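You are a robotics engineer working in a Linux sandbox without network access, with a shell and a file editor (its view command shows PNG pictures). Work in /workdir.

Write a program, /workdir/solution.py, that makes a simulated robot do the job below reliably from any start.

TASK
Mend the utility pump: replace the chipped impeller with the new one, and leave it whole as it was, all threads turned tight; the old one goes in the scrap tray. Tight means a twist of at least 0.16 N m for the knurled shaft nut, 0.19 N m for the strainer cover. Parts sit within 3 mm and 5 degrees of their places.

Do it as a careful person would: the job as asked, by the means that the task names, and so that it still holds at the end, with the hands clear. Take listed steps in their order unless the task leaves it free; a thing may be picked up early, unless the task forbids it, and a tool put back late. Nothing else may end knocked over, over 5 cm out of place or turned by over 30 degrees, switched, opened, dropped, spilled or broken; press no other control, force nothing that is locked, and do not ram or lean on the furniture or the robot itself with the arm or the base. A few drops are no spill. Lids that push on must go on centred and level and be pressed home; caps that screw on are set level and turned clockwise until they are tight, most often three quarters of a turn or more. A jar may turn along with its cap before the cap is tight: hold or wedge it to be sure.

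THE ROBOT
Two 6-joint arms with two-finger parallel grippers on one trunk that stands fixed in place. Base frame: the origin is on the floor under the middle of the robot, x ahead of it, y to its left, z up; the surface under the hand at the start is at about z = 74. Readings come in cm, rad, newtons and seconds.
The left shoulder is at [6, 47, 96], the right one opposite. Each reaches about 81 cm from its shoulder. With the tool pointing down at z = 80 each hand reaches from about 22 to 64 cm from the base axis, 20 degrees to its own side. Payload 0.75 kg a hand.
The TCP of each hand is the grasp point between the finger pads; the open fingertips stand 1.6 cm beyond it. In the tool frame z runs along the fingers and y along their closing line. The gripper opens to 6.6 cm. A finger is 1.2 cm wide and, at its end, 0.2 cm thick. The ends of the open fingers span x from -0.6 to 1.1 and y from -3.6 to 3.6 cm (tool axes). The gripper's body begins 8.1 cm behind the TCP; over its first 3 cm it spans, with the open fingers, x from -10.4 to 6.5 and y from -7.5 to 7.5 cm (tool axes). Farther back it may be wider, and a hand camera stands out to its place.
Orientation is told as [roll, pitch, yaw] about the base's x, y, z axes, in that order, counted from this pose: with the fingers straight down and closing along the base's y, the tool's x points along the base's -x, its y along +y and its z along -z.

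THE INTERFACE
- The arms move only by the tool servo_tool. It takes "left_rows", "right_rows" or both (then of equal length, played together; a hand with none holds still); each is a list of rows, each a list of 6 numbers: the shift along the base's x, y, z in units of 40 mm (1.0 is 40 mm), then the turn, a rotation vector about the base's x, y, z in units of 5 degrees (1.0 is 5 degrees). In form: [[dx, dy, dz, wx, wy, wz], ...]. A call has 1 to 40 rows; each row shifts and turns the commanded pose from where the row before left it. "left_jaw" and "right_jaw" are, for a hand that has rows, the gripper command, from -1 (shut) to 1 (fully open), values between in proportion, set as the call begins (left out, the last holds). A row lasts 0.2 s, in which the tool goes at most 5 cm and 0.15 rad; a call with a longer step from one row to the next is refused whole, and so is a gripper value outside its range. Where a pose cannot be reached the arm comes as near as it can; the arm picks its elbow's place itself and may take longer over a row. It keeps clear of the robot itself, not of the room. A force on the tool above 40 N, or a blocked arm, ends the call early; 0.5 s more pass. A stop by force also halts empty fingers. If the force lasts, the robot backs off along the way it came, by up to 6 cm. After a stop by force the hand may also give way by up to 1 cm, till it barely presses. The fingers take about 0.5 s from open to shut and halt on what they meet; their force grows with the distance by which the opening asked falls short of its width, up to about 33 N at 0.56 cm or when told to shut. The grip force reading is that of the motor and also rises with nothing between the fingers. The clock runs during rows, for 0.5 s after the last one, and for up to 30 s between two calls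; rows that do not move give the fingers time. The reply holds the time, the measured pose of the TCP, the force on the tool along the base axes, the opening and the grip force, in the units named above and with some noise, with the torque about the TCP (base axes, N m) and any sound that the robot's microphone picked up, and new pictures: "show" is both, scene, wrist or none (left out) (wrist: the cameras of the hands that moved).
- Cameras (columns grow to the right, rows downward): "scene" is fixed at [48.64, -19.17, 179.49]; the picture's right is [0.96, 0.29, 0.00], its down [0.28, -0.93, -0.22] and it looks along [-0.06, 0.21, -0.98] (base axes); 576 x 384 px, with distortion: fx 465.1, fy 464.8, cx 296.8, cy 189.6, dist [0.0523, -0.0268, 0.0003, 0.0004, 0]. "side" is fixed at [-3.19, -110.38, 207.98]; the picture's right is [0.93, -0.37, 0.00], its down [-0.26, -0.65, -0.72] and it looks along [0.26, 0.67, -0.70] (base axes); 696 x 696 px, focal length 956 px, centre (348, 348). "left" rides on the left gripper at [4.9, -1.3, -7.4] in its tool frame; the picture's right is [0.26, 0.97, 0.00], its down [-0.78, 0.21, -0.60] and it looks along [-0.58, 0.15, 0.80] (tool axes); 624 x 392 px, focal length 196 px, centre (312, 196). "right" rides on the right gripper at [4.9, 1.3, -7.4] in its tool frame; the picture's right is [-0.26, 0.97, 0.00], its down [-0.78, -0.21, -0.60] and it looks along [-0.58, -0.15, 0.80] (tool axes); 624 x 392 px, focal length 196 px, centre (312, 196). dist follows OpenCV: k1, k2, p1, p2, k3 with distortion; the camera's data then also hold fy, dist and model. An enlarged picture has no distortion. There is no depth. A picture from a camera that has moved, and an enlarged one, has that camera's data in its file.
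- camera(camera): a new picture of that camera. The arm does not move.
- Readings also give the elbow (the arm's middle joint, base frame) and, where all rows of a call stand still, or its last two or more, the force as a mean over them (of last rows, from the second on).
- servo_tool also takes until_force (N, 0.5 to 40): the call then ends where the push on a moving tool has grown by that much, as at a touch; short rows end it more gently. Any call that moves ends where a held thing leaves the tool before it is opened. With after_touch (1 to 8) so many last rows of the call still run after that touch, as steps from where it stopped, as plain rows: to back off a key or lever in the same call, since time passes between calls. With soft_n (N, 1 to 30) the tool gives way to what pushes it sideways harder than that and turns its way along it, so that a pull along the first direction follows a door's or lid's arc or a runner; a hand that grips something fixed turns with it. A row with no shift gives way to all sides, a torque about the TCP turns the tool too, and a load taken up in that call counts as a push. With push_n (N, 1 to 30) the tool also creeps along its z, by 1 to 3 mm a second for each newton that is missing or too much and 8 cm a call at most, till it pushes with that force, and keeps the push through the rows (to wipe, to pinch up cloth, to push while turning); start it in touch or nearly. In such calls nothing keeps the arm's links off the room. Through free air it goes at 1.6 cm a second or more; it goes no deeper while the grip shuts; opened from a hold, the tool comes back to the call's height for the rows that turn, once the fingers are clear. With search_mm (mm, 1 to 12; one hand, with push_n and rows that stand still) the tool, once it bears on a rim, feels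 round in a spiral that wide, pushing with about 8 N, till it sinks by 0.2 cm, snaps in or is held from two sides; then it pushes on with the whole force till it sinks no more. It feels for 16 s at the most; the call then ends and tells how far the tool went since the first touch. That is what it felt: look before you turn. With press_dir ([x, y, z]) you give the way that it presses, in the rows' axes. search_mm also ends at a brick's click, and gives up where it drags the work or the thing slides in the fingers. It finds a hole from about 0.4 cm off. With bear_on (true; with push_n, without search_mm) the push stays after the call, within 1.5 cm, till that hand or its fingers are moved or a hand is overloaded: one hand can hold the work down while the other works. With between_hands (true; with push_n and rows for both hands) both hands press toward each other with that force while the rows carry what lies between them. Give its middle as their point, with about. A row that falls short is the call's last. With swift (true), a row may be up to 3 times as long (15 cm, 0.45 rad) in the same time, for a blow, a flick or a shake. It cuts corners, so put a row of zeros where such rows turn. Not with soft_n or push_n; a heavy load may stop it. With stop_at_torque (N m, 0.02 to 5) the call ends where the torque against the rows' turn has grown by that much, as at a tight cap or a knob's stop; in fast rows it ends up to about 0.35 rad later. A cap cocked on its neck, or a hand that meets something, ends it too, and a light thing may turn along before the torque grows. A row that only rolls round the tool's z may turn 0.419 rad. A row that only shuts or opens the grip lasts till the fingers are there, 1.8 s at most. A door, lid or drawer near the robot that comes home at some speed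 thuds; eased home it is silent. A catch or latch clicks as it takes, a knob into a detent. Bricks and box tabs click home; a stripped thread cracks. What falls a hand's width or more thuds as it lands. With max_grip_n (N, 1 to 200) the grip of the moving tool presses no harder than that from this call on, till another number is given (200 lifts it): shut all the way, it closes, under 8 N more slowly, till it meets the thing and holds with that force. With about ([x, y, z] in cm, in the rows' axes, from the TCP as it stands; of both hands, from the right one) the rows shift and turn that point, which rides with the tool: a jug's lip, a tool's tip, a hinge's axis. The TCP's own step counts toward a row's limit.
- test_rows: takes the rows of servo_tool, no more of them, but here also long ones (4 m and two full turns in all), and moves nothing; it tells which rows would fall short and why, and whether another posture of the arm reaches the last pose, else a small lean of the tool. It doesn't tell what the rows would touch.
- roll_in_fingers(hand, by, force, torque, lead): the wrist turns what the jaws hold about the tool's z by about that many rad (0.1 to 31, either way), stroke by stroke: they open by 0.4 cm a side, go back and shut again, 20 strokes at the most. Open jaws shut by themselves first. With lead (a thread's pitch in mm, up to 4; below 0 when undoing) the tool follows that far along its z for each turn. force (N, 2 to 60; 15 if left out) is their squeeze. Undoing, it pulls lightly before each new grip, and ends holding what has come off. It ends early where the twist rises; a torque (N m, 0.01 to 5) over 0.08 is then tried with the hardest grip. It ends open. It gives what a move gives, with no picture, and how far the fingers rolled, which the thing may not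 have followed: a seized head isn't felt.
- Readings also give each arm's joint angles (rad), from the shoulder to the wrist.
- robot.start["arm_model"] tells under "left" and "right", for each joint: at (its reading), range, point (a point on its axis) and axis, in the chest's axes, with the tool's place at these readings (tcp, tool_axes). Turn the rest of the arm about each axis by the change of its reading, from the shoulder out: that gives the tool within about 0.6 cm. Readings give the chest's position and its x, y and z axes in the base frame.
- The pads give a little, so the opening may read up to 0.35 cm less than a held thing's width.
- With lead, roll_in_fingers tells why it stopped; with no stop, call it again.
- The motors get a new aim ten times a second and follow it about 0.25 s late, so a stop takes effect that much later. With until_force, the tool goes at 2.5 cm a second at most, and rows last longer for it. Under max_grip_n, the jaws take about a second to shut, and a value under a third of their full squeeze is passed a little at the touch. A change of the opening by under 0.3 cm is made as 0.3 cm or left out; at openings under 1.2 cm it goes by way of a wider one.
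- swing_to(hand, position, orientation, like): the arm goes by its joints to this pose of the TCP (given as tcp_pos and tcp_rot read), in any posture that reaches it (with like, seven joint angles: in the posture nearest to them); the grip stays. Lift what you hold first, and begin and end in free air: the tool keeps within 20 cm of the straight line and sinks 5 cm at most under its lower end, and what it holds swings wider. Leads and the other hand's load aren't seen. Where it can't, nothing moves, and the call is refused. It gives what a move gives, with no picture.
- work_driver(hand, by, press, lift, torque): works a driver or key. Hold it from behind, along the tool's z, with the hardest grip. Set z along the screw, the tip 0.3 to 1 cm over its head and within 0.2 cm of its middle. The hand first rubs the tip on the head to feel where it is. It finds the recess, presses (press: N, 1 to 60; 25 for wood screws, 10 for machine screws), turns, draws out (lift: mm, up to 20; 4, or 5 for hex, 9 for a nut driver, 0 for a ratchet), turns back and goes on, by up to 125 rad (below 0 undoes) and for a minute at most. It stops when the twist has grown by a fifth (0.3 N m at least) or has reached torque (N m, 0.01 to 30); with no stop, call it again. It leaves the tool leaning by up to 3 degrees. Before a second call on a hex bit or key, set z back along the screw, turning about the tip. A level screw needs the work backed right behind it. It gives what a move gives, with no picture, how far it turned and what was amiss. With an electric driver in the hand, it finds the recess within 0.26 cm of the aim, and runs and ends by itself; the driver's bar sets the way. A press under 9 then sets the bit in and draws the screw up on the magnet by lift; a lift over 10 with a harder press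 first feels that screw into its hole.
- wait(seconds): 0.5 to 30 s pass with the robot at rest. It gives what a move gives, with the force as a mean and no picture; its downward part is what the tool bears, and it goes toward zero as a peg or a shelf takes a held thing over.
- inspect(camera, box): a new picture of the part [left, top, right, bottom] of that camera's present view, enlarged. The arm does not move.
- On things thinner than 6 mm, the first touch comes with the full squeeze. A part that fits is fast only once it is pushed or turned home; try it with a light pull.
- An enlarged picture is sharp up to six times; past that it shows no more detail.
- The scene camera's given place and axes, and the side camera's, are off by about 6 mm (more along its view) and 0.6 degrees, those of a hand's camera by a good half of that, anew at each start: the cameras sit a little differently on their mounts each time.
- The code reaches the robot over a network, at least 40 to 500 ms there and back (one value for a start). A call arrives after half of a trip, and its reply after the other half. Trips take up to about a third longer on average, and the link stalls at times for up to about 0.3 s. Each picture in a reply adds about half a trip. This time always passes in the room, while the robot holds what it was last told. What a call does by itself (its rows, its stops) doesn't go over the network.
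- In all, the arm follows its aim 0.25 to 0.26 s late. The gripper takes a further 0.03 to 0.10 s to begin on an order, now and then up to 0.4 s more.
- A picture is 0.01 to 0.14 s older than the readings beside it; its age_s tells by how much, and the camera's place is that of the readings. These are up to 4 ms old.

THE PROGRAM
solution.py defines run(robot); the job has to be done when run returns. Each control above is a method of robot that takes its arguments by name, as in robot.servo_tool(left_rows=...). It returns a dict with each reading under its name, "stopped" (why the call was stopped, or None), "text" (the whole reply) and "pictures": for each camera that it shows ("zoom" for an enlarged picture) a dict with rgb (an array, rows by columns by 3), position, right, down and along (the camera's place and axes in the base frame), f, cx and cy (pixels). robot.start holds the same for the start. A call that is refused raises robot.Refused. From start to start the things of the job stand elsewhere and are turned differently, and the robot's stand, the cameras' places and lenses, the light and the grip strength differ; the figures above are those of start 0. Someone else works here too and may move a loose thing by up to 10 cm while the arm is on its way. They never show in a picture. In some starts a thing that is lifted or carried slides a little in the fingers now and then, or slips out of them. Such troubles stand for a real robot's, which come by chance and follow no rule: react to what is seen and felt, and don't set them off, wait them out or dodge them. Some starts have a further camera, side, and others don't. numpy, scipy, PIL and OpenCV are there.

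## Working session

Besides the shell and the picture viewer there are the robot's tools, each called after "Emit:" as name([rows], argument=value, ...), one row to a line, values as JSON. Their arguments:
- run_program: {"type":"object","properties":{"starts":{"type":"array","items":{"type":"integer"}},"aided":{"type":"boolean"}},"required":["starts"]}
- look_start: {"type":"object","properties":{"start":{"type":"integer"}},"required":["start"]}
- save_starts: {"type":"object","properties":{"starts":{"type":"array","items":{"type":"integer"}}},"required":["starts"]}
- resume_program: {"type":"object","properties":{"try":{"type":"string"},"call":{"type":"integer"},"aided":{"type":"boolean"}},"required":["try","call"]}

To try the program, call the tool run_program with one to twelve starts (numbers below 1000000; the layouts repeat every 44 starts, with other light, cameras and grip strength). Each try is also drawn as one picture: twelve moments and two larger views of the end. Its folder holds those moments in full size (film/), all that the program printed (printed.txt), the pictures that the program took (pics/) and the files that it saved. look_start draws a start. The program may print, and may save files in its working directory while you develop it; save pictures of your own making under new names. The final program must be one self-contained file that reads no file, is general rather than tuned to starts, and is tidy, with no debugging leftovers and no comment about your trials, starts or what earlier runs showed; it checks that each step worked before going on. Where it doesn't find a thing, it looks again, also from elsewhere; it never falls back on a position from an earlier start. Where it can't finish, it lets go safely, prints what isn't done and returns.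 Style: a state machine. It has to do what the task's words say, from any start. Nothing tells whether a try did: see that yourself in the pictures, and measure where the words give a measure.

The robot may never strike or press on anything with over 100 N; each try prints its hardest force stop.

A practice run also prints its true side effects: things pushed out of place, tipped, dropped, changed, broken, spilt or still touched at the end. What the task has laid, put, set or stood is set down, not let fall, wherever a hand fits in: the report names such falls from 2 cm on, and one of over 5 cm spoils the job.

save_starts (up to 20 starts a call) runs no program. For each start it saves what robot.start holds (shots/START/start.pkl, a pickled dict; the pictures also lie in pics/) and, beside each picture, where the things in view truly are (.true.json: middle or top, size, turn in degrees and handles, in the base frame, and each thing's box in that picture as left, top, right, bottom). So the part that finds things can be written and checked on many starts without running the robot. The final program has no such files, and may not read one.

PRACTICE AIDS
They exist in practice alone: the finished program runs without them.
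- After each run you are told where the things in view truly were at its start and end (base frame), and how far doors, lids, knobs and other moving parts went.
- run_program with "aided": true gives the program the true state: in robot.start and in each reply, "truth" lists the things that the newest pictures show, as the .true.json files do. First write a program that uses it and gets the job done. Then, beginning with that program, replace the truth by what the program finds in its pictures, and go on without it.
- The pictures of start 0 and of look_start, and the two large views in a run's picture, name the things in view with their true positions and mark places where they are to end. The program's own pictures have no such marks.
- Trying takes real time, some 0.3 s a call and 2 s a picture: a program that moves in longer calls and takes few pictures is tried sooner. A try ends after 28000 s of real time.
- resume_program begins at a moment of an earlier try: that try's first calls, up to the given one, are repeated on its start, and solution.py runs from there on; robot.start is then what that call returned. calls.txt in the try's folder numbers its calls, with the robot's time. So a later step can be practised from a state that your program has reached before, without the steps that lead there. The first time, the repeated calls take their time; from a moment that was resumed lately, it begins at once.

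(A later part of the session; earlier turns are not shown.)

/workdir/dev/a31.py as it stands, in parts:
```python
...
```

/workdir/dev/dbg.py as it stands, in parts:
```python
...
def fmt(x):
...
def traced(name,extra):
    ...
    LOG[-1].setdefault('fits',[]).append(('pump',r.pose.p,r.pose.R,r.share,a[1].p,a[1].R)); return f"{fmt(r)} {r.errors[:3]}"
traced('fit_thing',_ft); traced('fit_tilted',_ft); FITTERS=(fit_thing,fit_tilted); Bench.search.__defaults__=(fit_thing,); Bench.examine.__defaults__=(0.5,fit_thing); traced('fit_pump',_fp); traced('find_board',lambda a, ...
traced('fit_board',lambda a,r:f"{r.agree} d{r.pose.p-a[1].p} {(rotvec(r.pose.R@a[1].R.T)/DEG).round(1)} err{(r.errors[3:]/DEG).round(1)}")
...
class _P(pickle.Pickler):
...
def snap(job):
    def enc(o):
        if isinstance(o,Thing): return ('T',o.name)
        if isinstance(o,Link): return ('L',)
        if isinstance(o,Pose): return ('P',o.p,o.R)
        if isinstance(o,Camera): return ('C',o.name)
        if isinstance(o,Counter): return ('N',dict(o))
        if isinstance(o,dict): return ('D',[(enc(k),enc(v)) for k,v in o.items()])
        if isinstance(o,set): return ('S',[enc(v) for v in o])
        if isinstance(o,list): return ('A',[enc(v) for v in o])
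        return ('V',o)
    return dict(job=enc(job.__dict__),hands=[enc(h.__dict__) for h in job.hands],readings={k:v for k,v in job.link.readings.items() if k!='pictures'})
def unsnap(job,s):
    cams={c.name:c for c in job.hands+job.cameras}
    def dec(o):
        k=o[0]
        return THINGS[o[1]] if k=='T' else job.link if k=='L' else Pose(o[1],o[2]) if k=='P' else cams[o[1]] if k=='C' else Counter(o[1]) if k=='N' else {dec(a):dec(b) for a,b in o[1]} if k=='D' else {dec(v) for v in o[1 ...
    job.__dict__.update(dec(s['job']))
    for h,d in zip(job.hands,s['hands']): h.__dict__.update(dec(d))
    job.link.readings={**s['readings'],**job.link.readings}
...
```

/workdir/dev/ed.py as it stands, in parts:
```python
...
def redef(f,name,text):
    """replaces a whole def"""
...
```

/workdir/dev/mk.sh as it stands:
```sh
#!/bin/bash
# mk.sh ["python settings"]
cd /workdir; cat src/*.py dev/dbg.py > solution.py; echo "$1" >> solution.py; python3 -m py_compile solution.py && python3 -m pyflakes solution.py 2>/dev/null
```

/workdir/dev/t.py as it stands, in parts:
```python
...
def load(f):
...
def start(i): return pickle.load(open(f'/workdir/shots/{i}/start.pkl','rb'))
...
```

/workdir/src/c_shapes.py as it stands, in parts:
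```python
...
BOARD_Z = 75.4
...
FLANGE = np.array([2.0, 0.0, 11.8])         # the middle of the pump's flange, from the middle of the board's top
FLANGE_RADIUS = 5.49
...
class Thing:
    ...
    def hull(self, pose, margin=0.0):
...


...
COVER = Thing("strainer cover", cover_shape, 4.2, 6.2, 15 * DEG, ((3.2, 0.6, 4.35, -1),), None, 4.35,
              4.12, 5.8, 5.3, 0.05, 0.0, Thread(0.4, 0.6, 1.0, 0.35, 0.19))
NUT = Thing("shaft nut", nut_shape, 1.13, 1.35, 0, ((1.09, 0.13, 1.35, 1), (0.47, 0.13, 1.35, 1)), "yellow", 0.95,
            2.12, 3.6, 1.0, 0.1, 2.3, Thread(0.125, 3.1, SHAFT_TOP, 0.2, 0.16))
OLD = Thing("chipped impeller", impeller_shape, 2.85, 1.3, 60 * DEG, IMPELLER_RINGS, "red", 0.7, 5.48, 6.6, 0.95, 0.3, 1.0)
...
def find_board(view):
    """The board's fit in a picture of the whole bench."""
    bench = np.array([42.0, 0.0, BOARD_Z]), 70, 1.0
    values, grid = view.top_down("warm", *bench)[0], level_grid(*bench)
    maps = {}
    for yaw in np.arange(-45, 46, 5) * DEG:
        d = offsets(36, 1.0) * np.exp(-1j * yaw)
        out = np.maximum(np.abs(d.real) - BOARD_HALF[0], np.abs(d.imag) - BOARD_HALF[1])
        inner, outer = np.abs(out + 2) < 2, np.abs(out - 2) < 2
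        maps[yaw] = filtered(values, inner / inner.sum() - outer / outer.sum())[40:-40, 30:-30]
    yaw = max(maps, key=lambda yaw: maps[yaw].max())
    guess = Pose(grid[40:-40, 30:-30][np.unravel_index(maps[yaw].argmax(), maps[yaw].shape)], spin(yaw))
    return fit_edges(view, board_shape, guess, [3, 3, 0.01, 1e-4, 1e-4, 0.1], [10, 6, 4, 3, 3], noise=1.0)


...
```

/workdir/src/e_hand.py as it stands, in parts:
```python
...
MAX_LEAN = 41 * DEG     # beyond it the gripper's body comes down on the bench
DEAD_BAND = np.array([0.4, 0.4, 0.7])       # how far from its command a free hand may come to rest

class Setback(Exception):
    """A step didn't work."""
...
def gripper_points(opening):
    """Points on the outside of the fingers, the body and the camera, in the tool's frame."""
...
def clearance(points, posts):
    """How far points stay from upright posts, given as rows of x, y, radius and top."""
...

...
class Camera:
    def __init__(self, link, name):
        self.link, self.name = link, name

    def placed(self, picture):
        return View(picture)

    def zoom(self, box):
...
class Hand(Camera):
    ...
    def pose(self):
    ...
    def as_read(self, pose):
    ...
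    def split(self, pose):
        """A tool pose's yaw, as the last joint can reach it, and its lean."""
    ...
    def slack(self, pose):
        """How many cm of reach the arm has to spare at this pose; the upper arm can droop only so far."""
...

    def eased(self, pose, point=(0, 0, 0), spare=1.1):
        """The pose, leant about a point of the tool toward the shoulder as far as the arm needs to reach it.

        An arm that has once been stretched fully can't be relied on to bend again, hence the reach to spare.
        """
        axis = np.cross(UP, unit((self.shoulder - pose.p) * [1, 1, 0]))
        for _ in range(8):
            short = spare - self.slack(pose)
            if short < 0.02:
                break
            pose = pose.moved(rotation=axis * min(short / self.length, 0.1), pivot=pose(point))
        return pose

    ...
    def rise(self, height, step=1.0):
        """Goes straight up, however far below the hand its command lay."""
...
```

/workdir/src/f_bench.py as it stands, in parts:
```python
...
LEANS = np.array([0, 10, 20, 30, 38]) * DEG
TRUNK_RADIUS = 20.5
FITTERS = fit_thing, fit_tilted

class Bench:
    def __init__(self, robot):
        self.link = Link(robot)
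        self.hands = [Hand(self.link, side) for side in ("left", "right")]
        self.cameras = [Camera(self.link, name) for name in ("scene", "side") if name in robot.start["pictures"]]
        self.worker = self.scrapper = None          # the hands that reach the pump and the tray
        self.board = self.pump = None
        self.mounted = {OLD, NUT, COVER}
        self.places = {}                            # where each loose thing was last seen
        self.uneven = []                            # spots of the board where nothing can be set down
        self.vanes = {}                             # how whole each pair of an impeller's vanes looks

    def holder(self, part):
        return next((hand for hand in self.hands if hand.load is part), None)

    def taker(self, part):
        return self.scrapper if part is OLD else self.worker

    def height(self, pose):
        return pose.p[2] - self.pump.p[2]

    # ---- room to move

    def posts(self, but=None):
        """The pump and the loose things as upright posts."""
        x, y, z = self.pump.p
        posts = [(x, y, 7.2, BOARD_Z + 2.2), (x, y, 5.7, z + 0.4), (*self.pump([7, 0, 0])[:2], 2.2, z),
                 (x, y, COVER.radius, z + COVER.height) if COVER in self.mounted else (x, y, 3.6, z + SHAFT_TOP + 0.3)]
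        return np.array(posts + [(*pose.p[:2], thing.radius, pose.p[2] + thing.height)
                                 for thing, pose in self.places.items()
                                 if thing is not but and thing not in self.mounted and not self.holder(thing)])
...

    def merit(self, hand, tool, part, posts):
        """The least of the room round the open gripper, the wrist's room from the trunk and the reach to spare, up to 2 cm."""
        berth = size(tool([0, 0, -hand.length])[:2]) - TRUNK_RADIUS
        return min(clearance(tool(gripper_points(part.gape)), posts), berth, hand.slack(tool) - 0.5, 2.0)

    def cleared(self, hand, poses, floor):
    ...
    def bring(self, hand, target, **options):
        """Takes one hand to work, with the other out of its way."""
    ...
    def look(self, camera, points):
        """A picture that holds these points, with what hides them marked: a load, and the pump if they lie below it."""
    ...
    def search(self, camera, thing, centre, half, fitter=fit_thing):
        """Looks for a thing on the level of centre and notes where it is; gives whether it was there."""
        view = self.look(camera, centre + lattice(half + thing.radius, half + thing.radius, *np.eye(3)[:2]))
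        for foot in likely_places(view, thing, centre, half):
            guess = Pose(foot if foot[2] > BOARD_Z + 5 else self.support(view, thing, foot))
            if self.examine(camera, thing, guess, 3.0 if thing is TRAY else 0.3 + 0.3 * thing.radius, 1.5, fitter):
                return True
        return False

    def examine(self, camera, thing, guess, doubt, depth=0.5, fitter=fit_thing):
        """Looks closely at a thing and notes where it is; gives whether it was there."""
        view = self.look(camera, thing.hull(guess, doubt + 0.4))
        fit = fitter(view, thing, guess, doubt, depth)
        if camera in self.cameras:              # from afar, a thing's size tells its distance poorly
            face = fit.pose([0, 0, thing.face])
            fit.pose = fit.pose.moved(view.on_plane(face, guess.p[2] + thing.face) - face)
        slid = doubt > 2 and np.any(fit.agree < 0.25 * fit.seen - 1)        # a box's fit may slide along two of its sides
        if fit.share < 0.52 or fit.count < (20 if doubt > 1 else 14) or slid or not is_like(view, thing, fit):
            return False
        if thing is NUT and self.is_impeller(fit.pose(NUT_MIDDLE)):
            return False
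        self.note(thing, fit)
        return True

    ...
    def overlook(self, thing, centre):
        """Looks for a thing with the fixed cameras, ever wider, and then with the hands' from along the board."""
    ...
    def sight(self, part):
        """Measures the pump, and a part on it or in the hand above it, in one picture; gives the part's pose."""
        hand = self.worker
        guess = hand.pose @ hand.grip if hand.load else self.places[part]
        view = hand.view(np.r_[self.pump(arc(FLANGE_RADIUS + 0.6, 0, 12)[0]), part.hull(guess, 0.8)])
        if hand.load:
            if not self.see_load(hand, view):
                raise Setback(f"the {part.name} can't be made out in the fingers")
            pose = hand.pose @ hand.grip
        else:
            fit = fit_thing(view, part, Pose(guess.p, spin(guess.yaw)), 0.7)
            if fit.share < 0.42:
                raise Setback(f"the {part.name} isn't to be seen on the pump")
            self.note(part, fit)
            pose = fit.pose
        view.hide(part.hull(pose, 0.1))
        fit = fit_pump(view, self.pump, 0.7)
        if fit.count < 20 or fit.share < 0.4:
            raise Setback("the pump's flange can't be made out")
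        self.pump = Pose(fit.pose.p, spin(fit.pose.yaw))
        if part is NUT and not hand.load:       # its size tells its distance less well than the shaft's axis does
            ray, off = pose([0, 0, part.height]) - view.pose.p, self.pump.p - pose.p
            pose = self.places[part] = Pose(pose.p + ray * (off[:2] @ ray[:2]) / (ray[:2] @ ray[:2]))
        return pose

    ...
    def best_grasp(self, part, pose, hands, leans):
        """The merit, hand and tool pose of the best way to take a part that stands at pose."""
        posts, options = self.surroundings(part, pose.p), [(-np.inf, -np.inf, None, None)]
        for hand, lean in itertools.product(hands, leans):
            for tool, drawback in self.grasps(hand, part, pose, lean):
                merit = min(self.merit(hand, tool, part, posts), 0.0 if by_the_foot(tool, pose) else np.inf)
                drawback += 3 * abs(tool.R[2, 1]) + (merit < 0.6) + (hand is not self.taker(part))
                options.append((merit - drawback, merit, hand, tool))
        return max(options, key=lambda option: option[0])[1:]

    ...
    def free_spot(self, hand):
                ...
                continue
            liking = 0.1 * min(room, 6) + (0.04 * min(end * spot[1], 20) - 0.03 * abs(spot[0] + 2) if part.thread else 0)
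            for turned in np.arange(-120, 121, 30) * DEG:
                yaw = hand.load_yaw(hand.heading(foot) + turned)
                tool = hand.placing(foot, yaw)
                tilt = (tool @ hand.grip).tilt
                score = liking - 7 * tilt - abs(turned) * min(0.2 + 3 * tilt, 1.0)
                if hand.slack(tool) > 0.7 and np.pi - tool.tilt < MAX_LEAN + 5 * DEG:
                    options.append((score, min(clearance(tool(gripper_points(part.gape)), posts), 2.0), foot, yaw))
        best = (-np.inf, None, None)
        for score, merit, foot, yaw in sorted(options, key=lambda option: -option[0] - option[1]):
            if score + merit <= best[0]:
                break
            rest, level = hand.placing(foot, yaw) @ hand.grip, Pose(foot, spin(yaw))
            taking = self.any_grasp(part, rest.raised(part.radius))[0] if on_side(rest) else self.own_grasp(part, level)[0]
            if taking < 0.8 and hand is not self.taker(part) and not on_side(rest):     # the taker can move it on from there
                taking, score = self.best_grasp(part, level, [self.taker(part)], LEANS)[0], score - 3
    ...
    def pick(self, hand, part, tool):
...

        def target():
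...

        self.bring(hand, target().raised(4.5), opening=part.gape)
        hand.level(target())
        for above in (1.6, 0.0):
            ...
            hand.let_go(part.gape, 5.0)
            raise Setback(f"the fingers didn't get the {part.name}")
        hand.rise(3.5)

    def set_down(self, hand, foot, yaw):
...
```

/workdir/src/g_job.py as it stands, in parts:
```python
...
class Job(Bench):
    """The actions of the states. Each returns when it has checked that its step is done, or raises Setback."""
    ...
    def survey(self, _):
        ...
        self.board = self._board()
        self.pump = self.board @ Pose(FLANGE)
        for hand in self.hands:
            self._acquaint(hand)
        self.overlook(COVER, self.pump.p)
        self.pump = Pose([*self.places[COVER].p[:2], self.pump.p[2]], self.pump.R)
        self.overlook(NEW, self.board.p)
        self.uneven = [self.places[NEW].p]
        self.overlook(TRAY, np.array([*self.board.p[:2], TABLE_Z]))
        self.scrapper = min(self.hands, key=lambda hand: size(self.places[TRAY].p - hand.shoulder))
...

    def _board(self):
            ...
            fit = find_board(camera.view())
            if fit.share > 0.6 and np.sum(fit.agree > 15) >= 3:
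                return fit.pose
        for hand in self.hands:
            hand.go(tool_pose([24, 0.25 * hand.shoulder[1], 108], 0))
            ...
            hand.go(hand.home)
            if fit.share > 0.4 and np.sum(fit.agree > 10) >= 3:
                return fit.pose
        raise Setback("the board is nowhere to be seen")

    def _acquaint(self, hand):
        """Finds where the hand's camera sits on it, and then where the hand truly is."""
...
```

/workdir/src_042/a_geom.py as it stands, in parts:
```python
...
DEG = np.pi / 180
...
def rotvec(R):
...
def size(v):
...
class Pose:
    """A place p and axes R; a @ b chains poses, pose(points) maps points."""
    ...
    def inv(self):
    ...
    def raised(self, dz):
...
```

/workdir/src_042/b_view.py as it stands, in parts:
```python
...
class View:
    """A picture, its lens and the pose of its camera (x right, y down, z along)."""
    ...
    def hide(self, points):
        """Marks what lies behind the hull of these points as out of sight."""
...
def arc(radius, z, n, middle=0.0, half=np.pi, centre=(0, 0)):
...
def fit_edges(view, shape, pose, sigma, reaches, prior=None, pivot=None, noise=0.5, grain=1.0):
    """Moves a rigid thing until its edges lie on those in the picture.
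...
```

View /workdir/m.png

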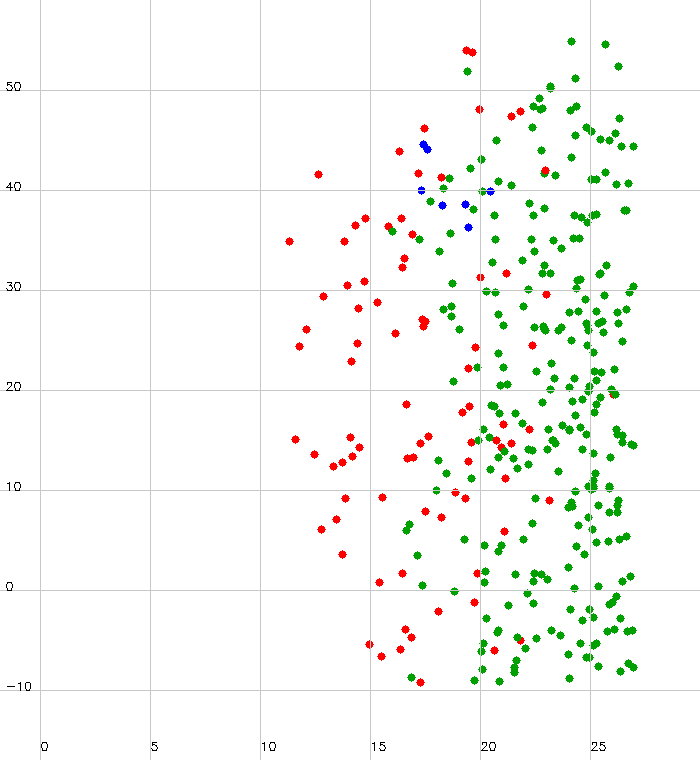

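```bash
cd /workdir && cat >> /tmp/t3.py <<'EOF'
print('=====')
F=[]
for (name,p,R,n,text,foot,lean,turned),r in zip(O,rows):
    s=1 if name=='left' else -1
    t=Pose(p,R); w=t([0,0,-20]); F.append((r[0],r[6],w[0],size(w-[6,47*s,96]),t([0,0,-13])[0],t([0,6,-13])[0],t([0,-6,-13])[0],t([7,0,-10])[0],t([-10,0,-11])[0]))
F=np.array(F); bad=F[:,0]>0
for a in (16,17,17.5,18,19,19.6):
    for b in (17,18,19,20,21,22):
        for c in (19,):
            ok=(F[:,1]>a)&(F[:,2]>b)&(F[:,3]>c)
            print(a,b,c,'miss',(ok&bad).sum(),'lost',(~ok&~bad).sum(),end=' | ')
    print()
print(np.sort(F[[('joint' in r[-1] or 'posture' in r[-1]) for r in rows],3]).round(1), np.sort(F[~bad,3])[:12].round(1))
ok=(F[:,1]>17.5)&(F[:,2]>18.5)&(F[:,3]>18)
for r in np.array([r[1:7] for r in rows])[ok&bad]: print(r.round(1))
EOF
python3 /tmp/t3.py | sed -n '/=====/,$p'
```

```text
=====
16 17 19 miss 18 lost 52 | 16 18 19 miss 16 lost 52 | 16 19 19 miss 14 lost 61 | 16 20 19 miss 9 lost 67 | 16 21 19 miss 7 lost 89 | 16 22 19 miss 3 lost 104 | 
17 17 19 miss 9 lost 62 | 17 18 19 miss 8 lost 62 | 17 19 19 miss 8 lost 70 | 17 20 19 miss 5 lost 75 | 17 21 19 miss 4 lost 96 | 17 22 19 miss 1 lost 110 | 
17.5 17 19 miss 8 lost 75 | 17.5 18 19 miss 7 lost 75 | 17.5 19 19 miss 7 lost 83 | 17.5 20 19 miss 4 lost 88 | 17.5 21 19 miss 3 lost 107 | 17.5 22 19 miss 0 lost 120 | 
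18 17 19 miss 5 lost 94 | 18 18 19 miss 4 lost 94 | 18 19 19 miss 4 lost 102 | 18 20 19 miss 3 lost 107 | 18 21 19 miss 2 lost 124 | 18 22 19 miss 0 lost 135 | 
19 17 19 miss 2 lost 126 | 19 18 19 miss 2 lost 126 | 19 19 19 miss 2 lost 132 | 19 20 19 miss 2 lost 137 | 19 21 19 miss 1 lost 151 | 19 22 19 miss 0 lost 161 | 
19.6 17 19 miss 0 lost 144 | 19.6 18 19 miss 0 lost 144 | 19.6 19 19 miss 0 lost 148 | 19.6 20 19 miss 0 lost 153 | 19.6 21 19 miss 0 lost 166 | 19.6 22 19 miss 0 lost 176 | 
[12.  12.1 13.6 15.2 16.  16.2 17.5] [13.9 14.2 14.3 14.5 14.5 14.6 15.  15.2 16.1 16.1 16.4 16.5]
[ 19.8  -1.3  92.6 -38.  -90.1  17.5]
[  19.8   24.3   92.6  -38.  -141.5   18.8]
[  21.1   11.2   92.6  -38.  -111.    19.3]
[  20.7   -6.1   92.6  -38.  -112.7   19.5]
[  19.2   17.8   92.6  -38.  -141.8   17.7]
[ 21.1   5.8  92.6 -38.  -89.2  18.7]
[  21.2   31.6   92.6  -38.  -111.8   17.9]
```

```bash
cd /workdir && cat >> /tmp/t3.py <<'EOF'
print('#####')
T=[Pose(p,R) for name,p,R,*_ in O]; body=np.array(['body' in r[-1] for r in rows]); good=~bad
G=gripper_points(3.6)
for back in (0,2,3,4,5,6):
  for wr in (0,1,2):
    m=np.array([min(np.r_[t(G),t(G-[0,0,back])][:,0].min(),t([0,0,-20])[0]-wr) for t in T])
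    thr=np.sort(m[body])[::-1]
    print(back,wr,thr[:5].round(1),'lost at max',(m[good]<thr[0]).sum(),'at 3rd',(m[good]<thr[2]).sum())
EOF
python3 /tmp/t3.py | sed -n '/#####/,$p'
```

```text
#####
0 0 [19.5 19.3 18.8 18.7 17.9] lost at max 136 at 3rd 108
0 1 [19.5 19.3 18.8 18.7 17.9] lost at max 147 at 3rd 115
0 2 [19.1 18.7 18.7 17.9 17.8] lost at max 148 at 3rd 124
2 0 [18.3 18.2 17.7 17.6 17.4] lost at max 99 at 3rd 68
2 1 [18.3 18.2 17.7 17.6 17.3] lost at max 108 at 3rd 74
2 2 [18.3 18.2 17.7 17.6 17.3] lost at max 116 at 3rd 82
3 0 [17.7 17.6 17.3 17.2 17.1] lost at max 78 at 3rd 59
3 1 [17.7 17.6 17.3 17.2 16.9] lost at max 82 at 3rd 63
3 2 [17.7 17.6 17.3 17.2 16.9] lost at max 90 at 3rd 71
4 0 [17.3 17.1 17.  16.7 16.6] lost at max 68 at 3rd 59
4 1 [17.3 17.1 17.  16.7 16.6] lost at max 69 at 3rd 61
4 2 [17.3 17.1 17.  16.7 16.6] lost at max 77 at 3rd 69
5 0 [17.3 16.5 16.4 16.3 16.2] lost at max 83 at 3rd 47
5 1 [17.3 16.5 16.4 16.3 16.2] lost at max 83 at 3rd 50
5 2 [17.3 16.5 16.4 16.3 16.2] lost at max 89 at 3rd 53
6 0 [17.3 16.  15.9 15.9 15.9] lost at max 85 at 3rd 38
6 1 [17.3 16.  15.9 15.9 15.9] lost at max 85 at 3rd 40
6 2 [17.3 16.  15.9 15.9 15.9] lost at max 89 at 3rd 42
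```

```bash
cd /workdir && cp -r src src_050 && cat > /tmp/e1.py <<'EOF'
import sys; sys.path.insert(0,'dev'); from ed import *
sub('h','''DEAD_BAND = np.array''','''TRUNK_FRONT = 16.3      # the x behind which the gripper would meet the robot's body
FOLDED = 16.5           # how near the wrist can come to the shoulder
DEAD_BAND = np.array''')
sub('h','''    def eased(self, pose, point''','''    def berth(self, pose):
        """How many cm the gripper has to spare toward the robot's body, or the wrist toward the shoulder."""
        read, points = self.as_read(pose), gripper_points(NUT.gape)
        front = read(np.r_[points, points - [0, 0, 4]])[:, 0].min()
        return min(front - TRUNK_FRONT, size(read([0, 0, -self.length]) - self.shoulder) - FOLDED)

    def eased(self, pose, point''')
sub('b','''TRUNK_RADIUS = 20.5
''','')
sub('b','''        """The least of the room round the open gripper, the wrist's room from the trunk and the reach to spare, up to 2 cm."""
        berth = size(tool([0, 0, -hand.length])[:2]) - TRUNK_RADIUS
        return min(clearance(tool(gripper_points(part.gape)), posts), berth, hand.slack(tool) - 0.5, 2.0)
''','''        """The least of the room round the open gripper and the reach to spare, up to 2 cm."""
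        return min(self.room(hand, tool, part, posts), hand.slack(tool) - 0.5)
''')
sub('b','''    def merit(self''','''    def room(self, hand, tool, part, posts):
        return min(clearance(tool(gripper_points(part.gape)), posts), hand.berth(tool), 2.0)

    def merit(self''')
sub('b','''options.append((score, min(clearance(tool(gripper_points(part.gape)), posts), 2.0), foot, yaw))''','''options.append((score, self.room(hand, tool, part, posts), foot, yaw))''')
sub('b','''        self.vanes = {} ''','''        self.tried = []                             # the tool poses of the picks that failed since one last worked
        self.vanes = {} ''')
sub('b','''                drawback += 3 * abs(tool.R[2, 1]) + (merit < 0.6) + (hand is not self.taker(part))
''','''                drawback += 3 * abs(tool.R[2, 1]) + (merit < 0.6) + (hand is not self.taker(part))
                drawback += sum(size(tool.p - tried.p) < 4 and size(rotvec(tool.R @ tried.R.T)) < 40 * DEG for tried in self.tried)
''')
sub('b','''        self.bring(hand, target().raised(4.5), opening=part.gape)
''','''        self.tried.append(tool)
        self.bring(hand, target().raised(4.5), opening=part.gape)
''')
sub('b','''            raise Setback(f"the fingers didn't get the {part.name}")
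        hand.rise(3.5)''','''            raise Setback(f"the fingers didn't get the {part.name}")
        self.tried.clear()
        hand.rise(3.5)''')
redef('b','look','''    def look(self, camera, thing, points):
        """A picture that holds these points, with what hides the thing marked: a load, and the pump and cover if it lies low."""
        view = camera.view(points)
        if camera in self.hands and camera.load:
            view.hide(camera.load.hull(camera.pose @ camera.grip, 0.2))
        if points[:, 2].min() < BOARD_Z + 5:
            view.hide(self.pump(np.r_[arc(FLANGE_RADIUS, 0, 16)[0], arc(4.0, -8, 16)[0], arc(OLD.radius, 2.5, 16)[0]]))
            if thing is not COVER and COVER in self.places and not self.holder(COVER):
                view.hide(COVER.hull(self.places[COVER])[12:])
        return view
''')
sub('b','self.look(camera, centre + lattice','self.look(camera, thing, centre + lattice')
sub('b','self.look(camera, thing.hull(guess','self.look(camera, thing, thing.hull(guess')
EOF
python3 /tmp/e1.py; cat > /tmp/t4.py <<'EOF'
__name__='x'; exec(open('/workdir/dev/a31.py').read())
import re
out=[]
for d in sorted(glob.glob('/workdir/runs/050_*')+glob.glob('/workdir/runs/039_*')+glob.glob('/workdir/runs/042_*')):
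    run=d.split('/')[-1]
    class Rb: start=pickle.load(open(d+'/start.pkl','rb'))
    job=Job(Rb); L=pickle.load(open(d+'/log.pkl','rb')); o=[]
    for e in L:
        for h in job.hands:
            if e['name']=='servo_tool' and h.name+'_jaw' in e['k'] and e['r'][h.name+'_tcp_pos'][2]<83:
                job.link.readings=e['r']; b=h.berth(h.read)
                if b<2.5: o.append((e['n'],h.name[0],round(b,1)))
    print(run,o[:8], sum("robot's body" in e['r']['text'] for e in L))
EOF
python3 /tmp/t4.py
```

```text
039_start100 [] 0
039_start88 [] 0
039_start89 [] 0
039_start90 [] 0
039_start91 [] 0
039_start92 [] 0
039_start93 [] 0
039_start94 [] 0
039_start95 [] 0
039_start96 [] 0
039_start97 [] 0
039_start98 [] 0
042_start101 [(202, 'l', np.float64(2.5))] 0
042_start104 [] 0
042_start105 [] 0
042_start106 [] 0
042_start145 [] 0
042_start188 [] 0
050_start133 [] 0
050_start134 [] 0
050_start135 [(440, 'l', np.float64(-0.2)), (490, 'l', np.float64(0.5)), (541, 'l', np.float64(-0.3)), (600, 'l', np.float64(-0.4)), (650, 'l', np.float64(-0.5)), (700, 'l', np.float64(-0.3)), (758, 'l', np.float64(-0.3)), (808, 'l', np.float64(-0.6))] 312
050_start137 [(523, 'r', np.float64(1.3))] 1
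050_start138 [] 0
050_start139 [] 0
050_start146 [(189, 'l', np.float64(2.2))] 0
050_start147 [] 0
050_start148 [] 0
050_start149 [] 0
050_start150 [] 0
050_start151 [(199, 'l', np.float64(2.2))] 0
```

```bash
cd /workdir && cat > /tmp/e1.py <<'EOF'
import sys; sys.path.insert(0,'dev'); from ed import *
sub('b','''view.hide(COVER.hull(self.places[COVER])[12:])''','''view.hide(self.places[COVER](np.r_[arc(COVER.radius, 1.5, 16)[0], arc(COVER.radius, COVER.face, 16)[0]]))''')
sub('s','''[3, 3, 0.01, 1e-4, 1e-4, 0.1], [10, 6, 4, 3, 3], noise=1.0)''','''[3, 3, 1.5, 1e-4, 1e-4, 0.1], [10, 6, 4, 3, 3], noise=1.0)''')
EOF
python3 /tmp/e1.py; cat dev/t.py | head -40; cat > /tmp/t5.py <<'EOF'
exec(open('/workdir/dev/t.py').read())
for d in sorted(glob.glob('/workdir/runs/050_*')+glob.glob('/workdir/runs/039_*')+glob.glob('/workdir/runs/042_*')):
    run=d.split('/')[-1]; L=pickle.load(open(d+'/log.pkl','rb'))
    fs=sorted(glob.glob(d+'/pics/*_scene.png'))+sorted(glob.glob(d+'/pics/*_side.png')); fs=[f for f in fs if '/000_' not in f][:1]+[f for f in fs if 'side' in f and '/000_' in f]
    print(run,end=' ')
    for f in fs:
        fit=find_board(View(load(f))); print('|',f.split('/')[-1][:9],fit.pose.p.round(1),fit.agree,fit.seen,'%.2f'%fit.share,end=' ')
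    print()
EOF
python3 /tmp/t5.py
```

```text
import sys,glob,pickle,json,time
for _f in sorted(glob.glob('/workdir/src/*.py')): exec(compile(open(_f).read(),_f,'exec'))
np.set_printoptions(precision=3, suppress=True, linewidth=220)
def load(f):
    p=json.load(open(f[:-4]+'.json')); p['rgb']=cv2.imread(f)[:,:,::-1].copy(); return p
def start(i): return pickle.load(open(f'/workdir/shots/{i}/start.pkl','rb'))
def truth(i):
    T={}
    for f in glob.glob(f'/workdir/shots/{i}/pics/*.true.json'):
        for t in json.load(open(f))['things']: T[t['name']]=t
    return T
def readpose(r,h): return Pose(r[h+'_tcp_pos'],Rotation.from_euler('xyz',r[h+'_tcp_rot']).as_matrix()@DOWN)
def draw(view,items,k=1.0,gamma=1.0,nrm=0,grain=1.0):
    im=cv2.resize(((view.rgb[:,:,::-1]/255)**gamma*255).astype(np.uint8),None,fx=k,fy=k,interpolation=cv2.INTER_CUBIC)
    for shape,pose in items:
        for e in shape(pose.inv()(view.pose.p)):
            u,n=project_edges(view,pose(e.points),e.tangents@pose.R.T); f,at,_=match_edges(view,e,pose,2,grain); f&=abs(((at-u)*n).sum(1))<grain
            for a,b,ok in zip(u,n,f):
                if abs(a).max()<5000:
                    c=(0,255,0) if ok else (0,0,255)
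                    cv2.circle(im,tuple(np.round((a*k-.5)*16).astype(int)),12,c,-1,cv2.LINE_AA,4)
                    if nrm: cv2.line(im,tuple((a*k).astype(int)),tuple((a*k+b*nrm).astype(int)),c,1)
    return im
def mont(ims,nc,out='/workdir/m.png',W=None,labels=None):
    if W: ims=[cv2.resize(i,None,fx=W/i.shape[1],fy=W/i.shape[1],interpolation=cv2.INTER_AREA) for i in ims]
    H=max(i.shape[0] for i in ims);W=max(i.shape[1] for i in ims);o=[]
    for k,i in enumerate(ims):
        z=np.zeros((H,W,3),np.uint8); z[:i.shape[0],:i.shape[1]]=i; o.append(z)
        if labels: cv2.putText(z,str(labels[k]),(3,13),0,0.45,(0,0,0),3);cv2.putText(z,str(labels[k]),(3,13),0,0.45,(0,255,255),1)
    while len(o)%nc: o.append(o[0]*0)
    cv2.imwrite(out,np.vstack([np.hstack(o[k:k+nc]) for k in range(0,len(o),nc)]))
def views(run):
    d=f'/workdir/runs/{run}/'; L=pickle.load(open(d+'log.pkl','rb'))
    fs=[f for f in sorted(glob.glob(d+'pics/*.png')) if '/000_' not in f]; E=[e for e in L if e['pics']]
    out={}
    for e,f in zip(E,fs[len(fs)-len(E):]):
        v=View(load(f),Pose(*e['vpose']) if 'vpose' in e else None); v.e=e; v.picture=load(f); out[f.split('/')[-1][:3]]=v
    return out
def ortho(v,c,half,step=0.02,gamma=0.7):
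    s=np.arange(-half,half+step/2,step); g=np.stack(np.broadcast_arrays(s[None,:],-s[:,None],0.0),-1)+c
039_start100 | 004_scene [36.3 -0.9 74.9] [50 50 50 50] [50 50 50 50] 1.00 | 000_side. [36.6 -0.8 75.2] [46  1 50 50] [50 50 50 50] 0.73 
039_start88 | 004_scene [35.9 11.  75.8] [50 50 50 50] [50 50 50 50] 1.00 | 000_side. [36.8 10.3 75.7] [46 32 44 50] [50 50 50 50] 0.86 
039_start89 | 004_scene [42.2 10.1 75.1] [50 50 50 50] [50 50 50 50] 1.00 | 000_side. [ 51.7 -12.8  75.1] [7 3 1 4] [50 50 50 50] 0.07 
039_start90 | 004_scene [37.2  9.5 75.3] [50 50 50 50] [50 50 50 50] 1.00 | 000_side. [37.3 10.  75.1] [29 42 42 50] [50 50 50 50] 0.81 
039_start91 | 004_scene [35.1 10.2 76. ] [47 50 50 50] [50 50 50 50] 0.98 | 000_side. [36.4  9.5 75.2] [47 15 33 50] [50 50 50 50] 0.72 
039_start92 | 004_scene [40.8 15.4 75.3] [45 50 50 50] [50 50 50 50] 0.97 | 000_side. [42.2 15.9 74.8] [38 16 37 50] [50 50 50 50] 0.70 
039_start93 | 004_scene [42.7 20.  75. ] [43 50 50 50] [50 50 50 50] 0.96 | 000_side. [41.  20.2 75.6] [38 26 32 50] [50 50 50 50] 0.73 
039_start94 | 004_scene [41.5 11.4 76.1] [43 50 50 50] [50 50 50 50] 0.96 | 000_side. [41.4  9.4 75.5] [46  9 45 50] [50 50 50 50] 0.75 
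039_start95 | 004_scene [41.7 19.8 76.2] [50 50 50 50] [50 50 50 50] 1.00 | 000_side. [41.7 20.6 75.9] [46 50 50 36] [50 50 50 50] 0.91 
039_start96 | 004_scene [42.1 14.6 75. ] [48 50 50 50] [50 50 50 50] 0.99 | 000_side. [ 48.3 -13.6  75.1] [3 6 3 2] [50 50 50 50] 0.07 
039_start97 | 004_scene [36.6  8.8 75.6] [47 50 50 50] [50 50 50 50] 0.98 | 000_side. [37.4 10.6 75.1] [20 50 48  7] [50 50 50 50] 0.62 
039_start98 | 004_scene [41.5 18.9 74.5] [42 50 50 50] [50 50 50 50] 0.96 | 000_side. [50.7 -9.  75.3] [4 1 1 5] [50 50 50 50] 0.06 
042_start101 | 004_scene [37.1  5.5 76.3] [48 50 50 50] [50 50 50 50] 0.99 | 000_side. [36.1  4.5 75. ] [38 50 39 43] [50 50 50 50] 0.85 
042_start104 | 004_scene [41.9 14.4 75.6] [44 50 50 50] [50 50 50 50] 0.97 | 000_side. [40.7 15.1 75. ] [50 50 50 50] [50 50 50 50] 1.00 
042_start105 | 004_scene [41.5 15.5 74. ] [45 50 50 50] [50 50 50 50] 0.97 | 000_side. [30.  40.1 75.4] [1 0 0 4] [ 8  0  6 50] 0.08 
042_start106 | 004_scene [46.6 16.  77.8] [46 50 50 50] [50 50 50 50] 0.98 | 000_side. [ 47.6 -13.9  75.2] [11 13  8  6] [50 50 50 50] 0.19 
042_start145 | 004_scene [36.5  3.5 75.8] [48 50 50 50] [50 50 50 50] 0.99 | 000_side. [36.2  5.6 75.4] [32  6 20 36] [50  6 43 50] 0.63 
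042_start188 | 004_scene [36.8 -1.5 77. ] [44 50 50 50] [50 50 50 50] 0.97 | 000_side. [36.5 -0.7 75. ] [23 30 47 50] [50 50 50 50] 0.75 
050_start133 | 004_scene [40.6  9.4 76.1] [45 50 50 50] [50 50 50 50] 0.97 | 000_side. [34.1 38.1 75.7] [1 0 1 2] [ 8  0  6 50] 0.06 
050_start134 | 004_scene [36.4 10.  75.6] [48 50 50 50] [50 50 50 50] 0.99 | 000_side. [ 45.2 -22.9  75.4] [4 0 1 7] [50 50 50 50] 0.06 
050_start135 | 004_scene [35.5  9.5 76.9] [50 50 50 50] [50 50 50 50] 1.00 | 000_side. [35.9 10.1 74.6] [47 28 39 41] [50 28 47 50] 0.89 
050_start137 | 004_scene [41.8 19.7 76.2] [41 50 50 50] [50 50 50 50] 0.95 | 000_side. [41.5 20.3 74.3] [36 33 33 31] [50 33 45 50] 0.75 
050_start138 | 004_scene [40.2 10.7 76.7] [40 50 50 50] [50 50 50 50] 0.95 | 000_side. [41.7 10.  76.1] [46 27 50 50] [50 50 50 50] 0.86 
050_start139 | 004_scene [41.1 20.9 76.2] [49 50 50 50] [50 50 50 50] 0.99 | 000_side. [42.1 19.2 76.1] [40 50 45 13] [50 50 50 50] 0.74 
050_start146 | 004_scene [37.1  5.4 75.5] [42 50 50 50] [50 50 50 50] 0.96 | 000_side. [36.   4.7 75.5] [50 50 50 50] [50 50 50 50] 1.00 
050_start147 | 004_scene [43.  10.  77.2] [48 50 50 50] [50 50 50 50] 0.99 | 000_side. [41.  10.8 76.2] [41  0 40 48] [45  0 44 50] 0.93 
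050_start148 | 004_scene [43.  15.2 75.7] [50 50 50 50] [50 50 50 50] 1.00 | 000_side. [41.6 15.  76.1] [27 50 32 38] [50 50 50 50] 0.73 
050_start149 | 004_scene [42.1 14.7 76.1] [50 50 50 50] [50 50 50 50] 1.00 | 000_side. [41.5 14.2 75.5] [32 50 44 44] [50 50 50 50] 0.85 
050_start150 | 004_scene [46.7 16.2 76.1] [38  0 37 50] [40  0 37 50] 0.98 | 000_side. [ 47.5 -14.   75.2] [11 10  9  6] [50 50 50 50] 0.18 
050_start151 | 004_scene [35.6  5.8 76. ] [45 50 50 50] [50 50 50 50] 0.97 | 000_side. [ 36.8 -14.9  75.4] [15  2 10  0] [50 50 50 50] 0.14 
```

```bash
cd /workdir && cat > /tmp/e1.py <<'EOF'
import sys; sys.path.insert(0,'dev'); from ed import *
sub('s','''    return fit_edges(view, board_shape, guess, [3, 3, 1.5, 1e-4, 1e-4, 0.1], [10, 6, 4, 3, 3], noise=1.0)
''','''    return fit_level_board(view, guess)


def fit_level_board(view, guess):
    return fit_edges(view, board_shape, guess, [3, 3, 1.5, 1e-4, 1e-4, 0.1], [14, 10, 6, 4, 3, 3], noise=1.0)


def is_board(fit, share):
    return fit.share > share and np.sum(fit.agree > 12) >= 3
''')
sub('h','''        self.link, self.name = link, name

    def placed(self, picture):
        return View(picture)
''','''        self.link, self.name, self.correction = link, name, Pose()

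    def placed(self, picture):
        view = View(picture)
        view.pose = self.correction @ view.pose
        return view

    def locate(self, board):
        """Corrects the camera's given place by the board's outline, so that all cameras agree."""
        fit = fit_level_board(self.view(), board)
        if is_board(fit, 0.6):
            self.correction = board @ fit.pose.inv() @ self.correction
''')
sub('j','''        self.pump = self.board @ Pose(FLANGE)
        for hand in self.hands:
            self._acquaint(hand)
        self.overlook(COVER, self.pump.p)
        self.pump = Pose([*self.places[COVER].p[:2], self.pump.p[2]], self.pump.R)
''','''        self.pump = self.board @ Pose(FLANGE)
        for camera in self.cameras:
            camera.locate(self.board)
        for hand in self.hands:
            self._acquaint(hand)
        self.overlook(COVER, self.pump.p)
        self.pump_under_cover()
''')
sub('j','''            if fit.share > 0.6 and np.sum(fit.agree > 15) >= 3:
                return fit.pose
''','''            if is_board(fit, 0.6):
                return fit.pose.raised(BOARD_Z - fit.pose.p[2])
''')
sub('j','''            if fit.share > 0.4 and np.sum(fit.agree > 10) >= 3:
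                return fit.pose
''','''            if is_board(fit, 0.4):
                return fit.pose.raised(BOARD_Z - fit.pose.p[2])
''')
sub('b','''    # ---- room to move
''','''    def pump_under_cover(self):
        self.pump = Pose([*self.places[COVER].p[:2], self.pump.p[2]], self.pump.R)

    # ---- room to move
''')
sub('b','''            if fit.share < 0.42:
                raise Setback(f"the {part.name} isn't to be seen on the pump")
''','''            if fit.share < 0.42:
                if part is COVER and self.search(hand, part, self.pump.p, 6):
                    self.pump_under_cover()
                raise Setback(f"the {part.name} isn't where it was thought to be on the pump")
''')
sub('dev/dbg.py','''hands=[enc(h.__dict__) for h in job.hands]''','''hands=[enc(h.__dict__) for h in job.hands+job.cameras]''')
sub('dev/dbg.py','''zip(job.hands,s['hands'])''','''zip(job.hands+job.cameras,s['hands'])''')
sub('dev/dbg.py','''traced('find_board',lambda a,r:fmt(r))''','''traced('fit_level_board',lambda a,r:fmt(r))''')
EOF
python3 /tmp/e1.py; sh dev/mk.sh "RESUME=('050_start135',434)"; sed -n '/start nut/,$p' runs/050_start137/trace.txt | grep -E "STATE|SETBACK|STOP|grab|let_go|free_spot" | cut -c1-170 | head -40
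```

```text
311 t599 STATE start nut real 752
312 t602   STOP stopped in row 7 (left hand): the held thing left the tool; the commanded pose is now the measured one
313 t604 SETBACK the shaft nut has left the fingers
313 t604 STATE fetch nut real 756
328 t625    grab [1] True l [32.97 30.37 77.27] y-1 [-0.1  0.1] F[-1.  1.  4.] Mz-0.01 w2.11 | 
330 t627 STATE start nut real 779
353 t664    free_spot [0] ([33.97 31.69 75.4 ], 0.61)  
368 t690    let_go [1]  l [33.48 32.01 80.88] y32 [-0.4 -0. ] F[-0.  0. -6.] Mz0.07 w3.59 
368 t690 SETBACK the shaft nut meets no thread: it is the wrong way up
368 t690 STATE fetch nut real 873
373 t696 SETBACK the shaft nut has to be taken anew
373 t696 STATE re-lay nut real 880
394 t728    grab [1] True l [34.13 31.43 78.03] y3 [  1.1 -40. ] F[-2.  2. -0.] Mz0.07 w2.11 | 
395 t730    free_spot [0] ([40.17 -2.28 75.4 ], 0.79)  
414 t761    let_go [1]  l [40.62 -1.6  79.38] y30 [-35.7  25.7] F[ 14. -12.  -6.] Mz0.03 w3.61 
414 t761 STATE fetch nut real 948
429 t775 SETBACK the shaft nut has to be taken anew
429 t775 STATE re-lay nut real 968
456 t820    grab [1] True r [40.79 -3.8  77.58] y43 [ 25.9 -27. ] F[-2. -3.  2.] Mz-0.02 w2.19 | 
457 t822   STOP stopped in row 5 (right hand): the held thing left the tool; the commanded pose is now the measured one
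458 t824 SETBACK the shaft nut has left the fingers
458 t824 STATE re-lay nut real 1003
503 t902    grab [1] True r [41.58 -4.47 77.73] y44 [ 26.3 -26.8] F[-3. -2. -1.] Mz0.01 w2.19 | 
504 t904    free_spot [0] ([34.17 -2.31 75.4 ], 1.58)  
523 t936    let_go [1]  r [33.46 -1.75 80.57] y147 [-25.2 -32.7] F[ 4. 14. -6.] Mz0.08 w3.59 
523 t936 STATE fetch nut real 1121
542 t971    grab [1] True l [33.35 -3.18 76.88] y-61 [0.1 0. ] F[  7. -10.   5.] Mz-0.06 w2.17 | 
545 t974 STATE start nut real 1154
570 t1028    let_go [1]  l [43.38 19.7  93.42] y-192 [2.  0.2] F[ 0.  1. -5.] Mz0.11 w3.59 
571 t1032 STATE tighten nut real 1244
581 t1046    grab [1] True l [43.7  19.85 92.31] y121 [-0.3 -0.7] F[-0. -2.  5.] Mz0.09 w2.19 | 
583 t1062    let_go [1]  l [43.56 20.12 93.59] y-193 [1.4 1.5] F[-0. -1. -5.] Mz0.12 w3.57 
592 t1078    grab [1] True l [43.71 19.83 92.25] y120 [-0.3 -0.7] F[ 3. -3.  6.] Mz-0.15 w2.19 | 
594 t1092    let_go [1]  l [43.38 20.06 93.81] y-193 [1.3 1.5] F[ 2. -2. -4.] Mz0.02 w3.57 
601 t1106    grab [1] True l [43.74 19.78 91.95] y121 [-0.5 -0.6] F[ 2. -1.  6.] Mz0.04 w2.11 | 
603 t1124    let_go [1]  l [43.57 19.96 93.45] y-193 [1.4 1.6] F[ 2. -1. -4.] Mz0.02 w3.59 
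610 t1138    grab [1] True l [43.68 19.86 91.85] y121 [-0.4 -0.5] F[-2.  2.  1.] Mz-0.07 w2.17 | 
612 t1153    let_go [1]  l [43.38 20.06 93.4 ] y-193 [1.2 1.3] F[ 0. -0. -4.] Mz0.11 w3.55 
619 t1166    grab [1] True l [43.74 19.76 91.87] y120 [-0.4 -0.5] F[ 2. -0.  5.] Mz-0.05 w2.19 | 
621 t1182    let_go [1]  l [43.53 19.99 93.59] y-192 [1.2 1.5] F[-0. -1. -4.] Mz0.14 w3.59 
```

Emit:
resume_program(try="050_start135", call=434, aided=true)

```text
start 135: the program ran to its end; ended at 1342 s after 403 calls; force stops 0; side effects: none; picture: runs/052_start135/film.png
truly, at the start (base frame, cm): new impeller middle [31.0, -2.5, 76.9], turned -90.0 degrees; strainer cover middle [38.5, 10.0, 90.3], turned -90.0 degrees; scrap tray inside top [53.2, -29.8, 74.4], turned -101.0 degrees; utility pump middle [40.0, 10.0, 83.0], turned -90.0 degrees; pump repair board middle [36.5, 10.0, 75.5], turned -90.0 degrees; leaflet middle [64.6, 11.7, 87.3], turned -102.0 degrees; scrap tray middle [53.2, -29.8, 75.3], turned -101.0 degrees
truly, at the end (base frame, cm): new impeller middle [38.3, 10.2, 88.9], turned -29.0 degrees; strainer cover middle [38.3, 10.1, 90.3], turned 24.0 degrees; chipped impeller middle [53.8, -29.1, 75.1], turned 139.0 degrees; scrap tray inside top [53.2, -29.8, 74.4], turned -101.0 degrees; scrap tray middle [53.2, -29.8, 75.3], turned -101.0 degrees; utility pump middle [39.8, 10.1, 83.0], turned -90.0 degrees
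fetch nut: the shaft nut has to be taken anew.
fetch nut: the shaft nut has to be taken anew.
start cover: the strainer cover has left the fingers.
[835 t1337 r1304] withdraw
```

```bash
cd /workdir && sh dev/mk.sh
```

```text
(no output)
```

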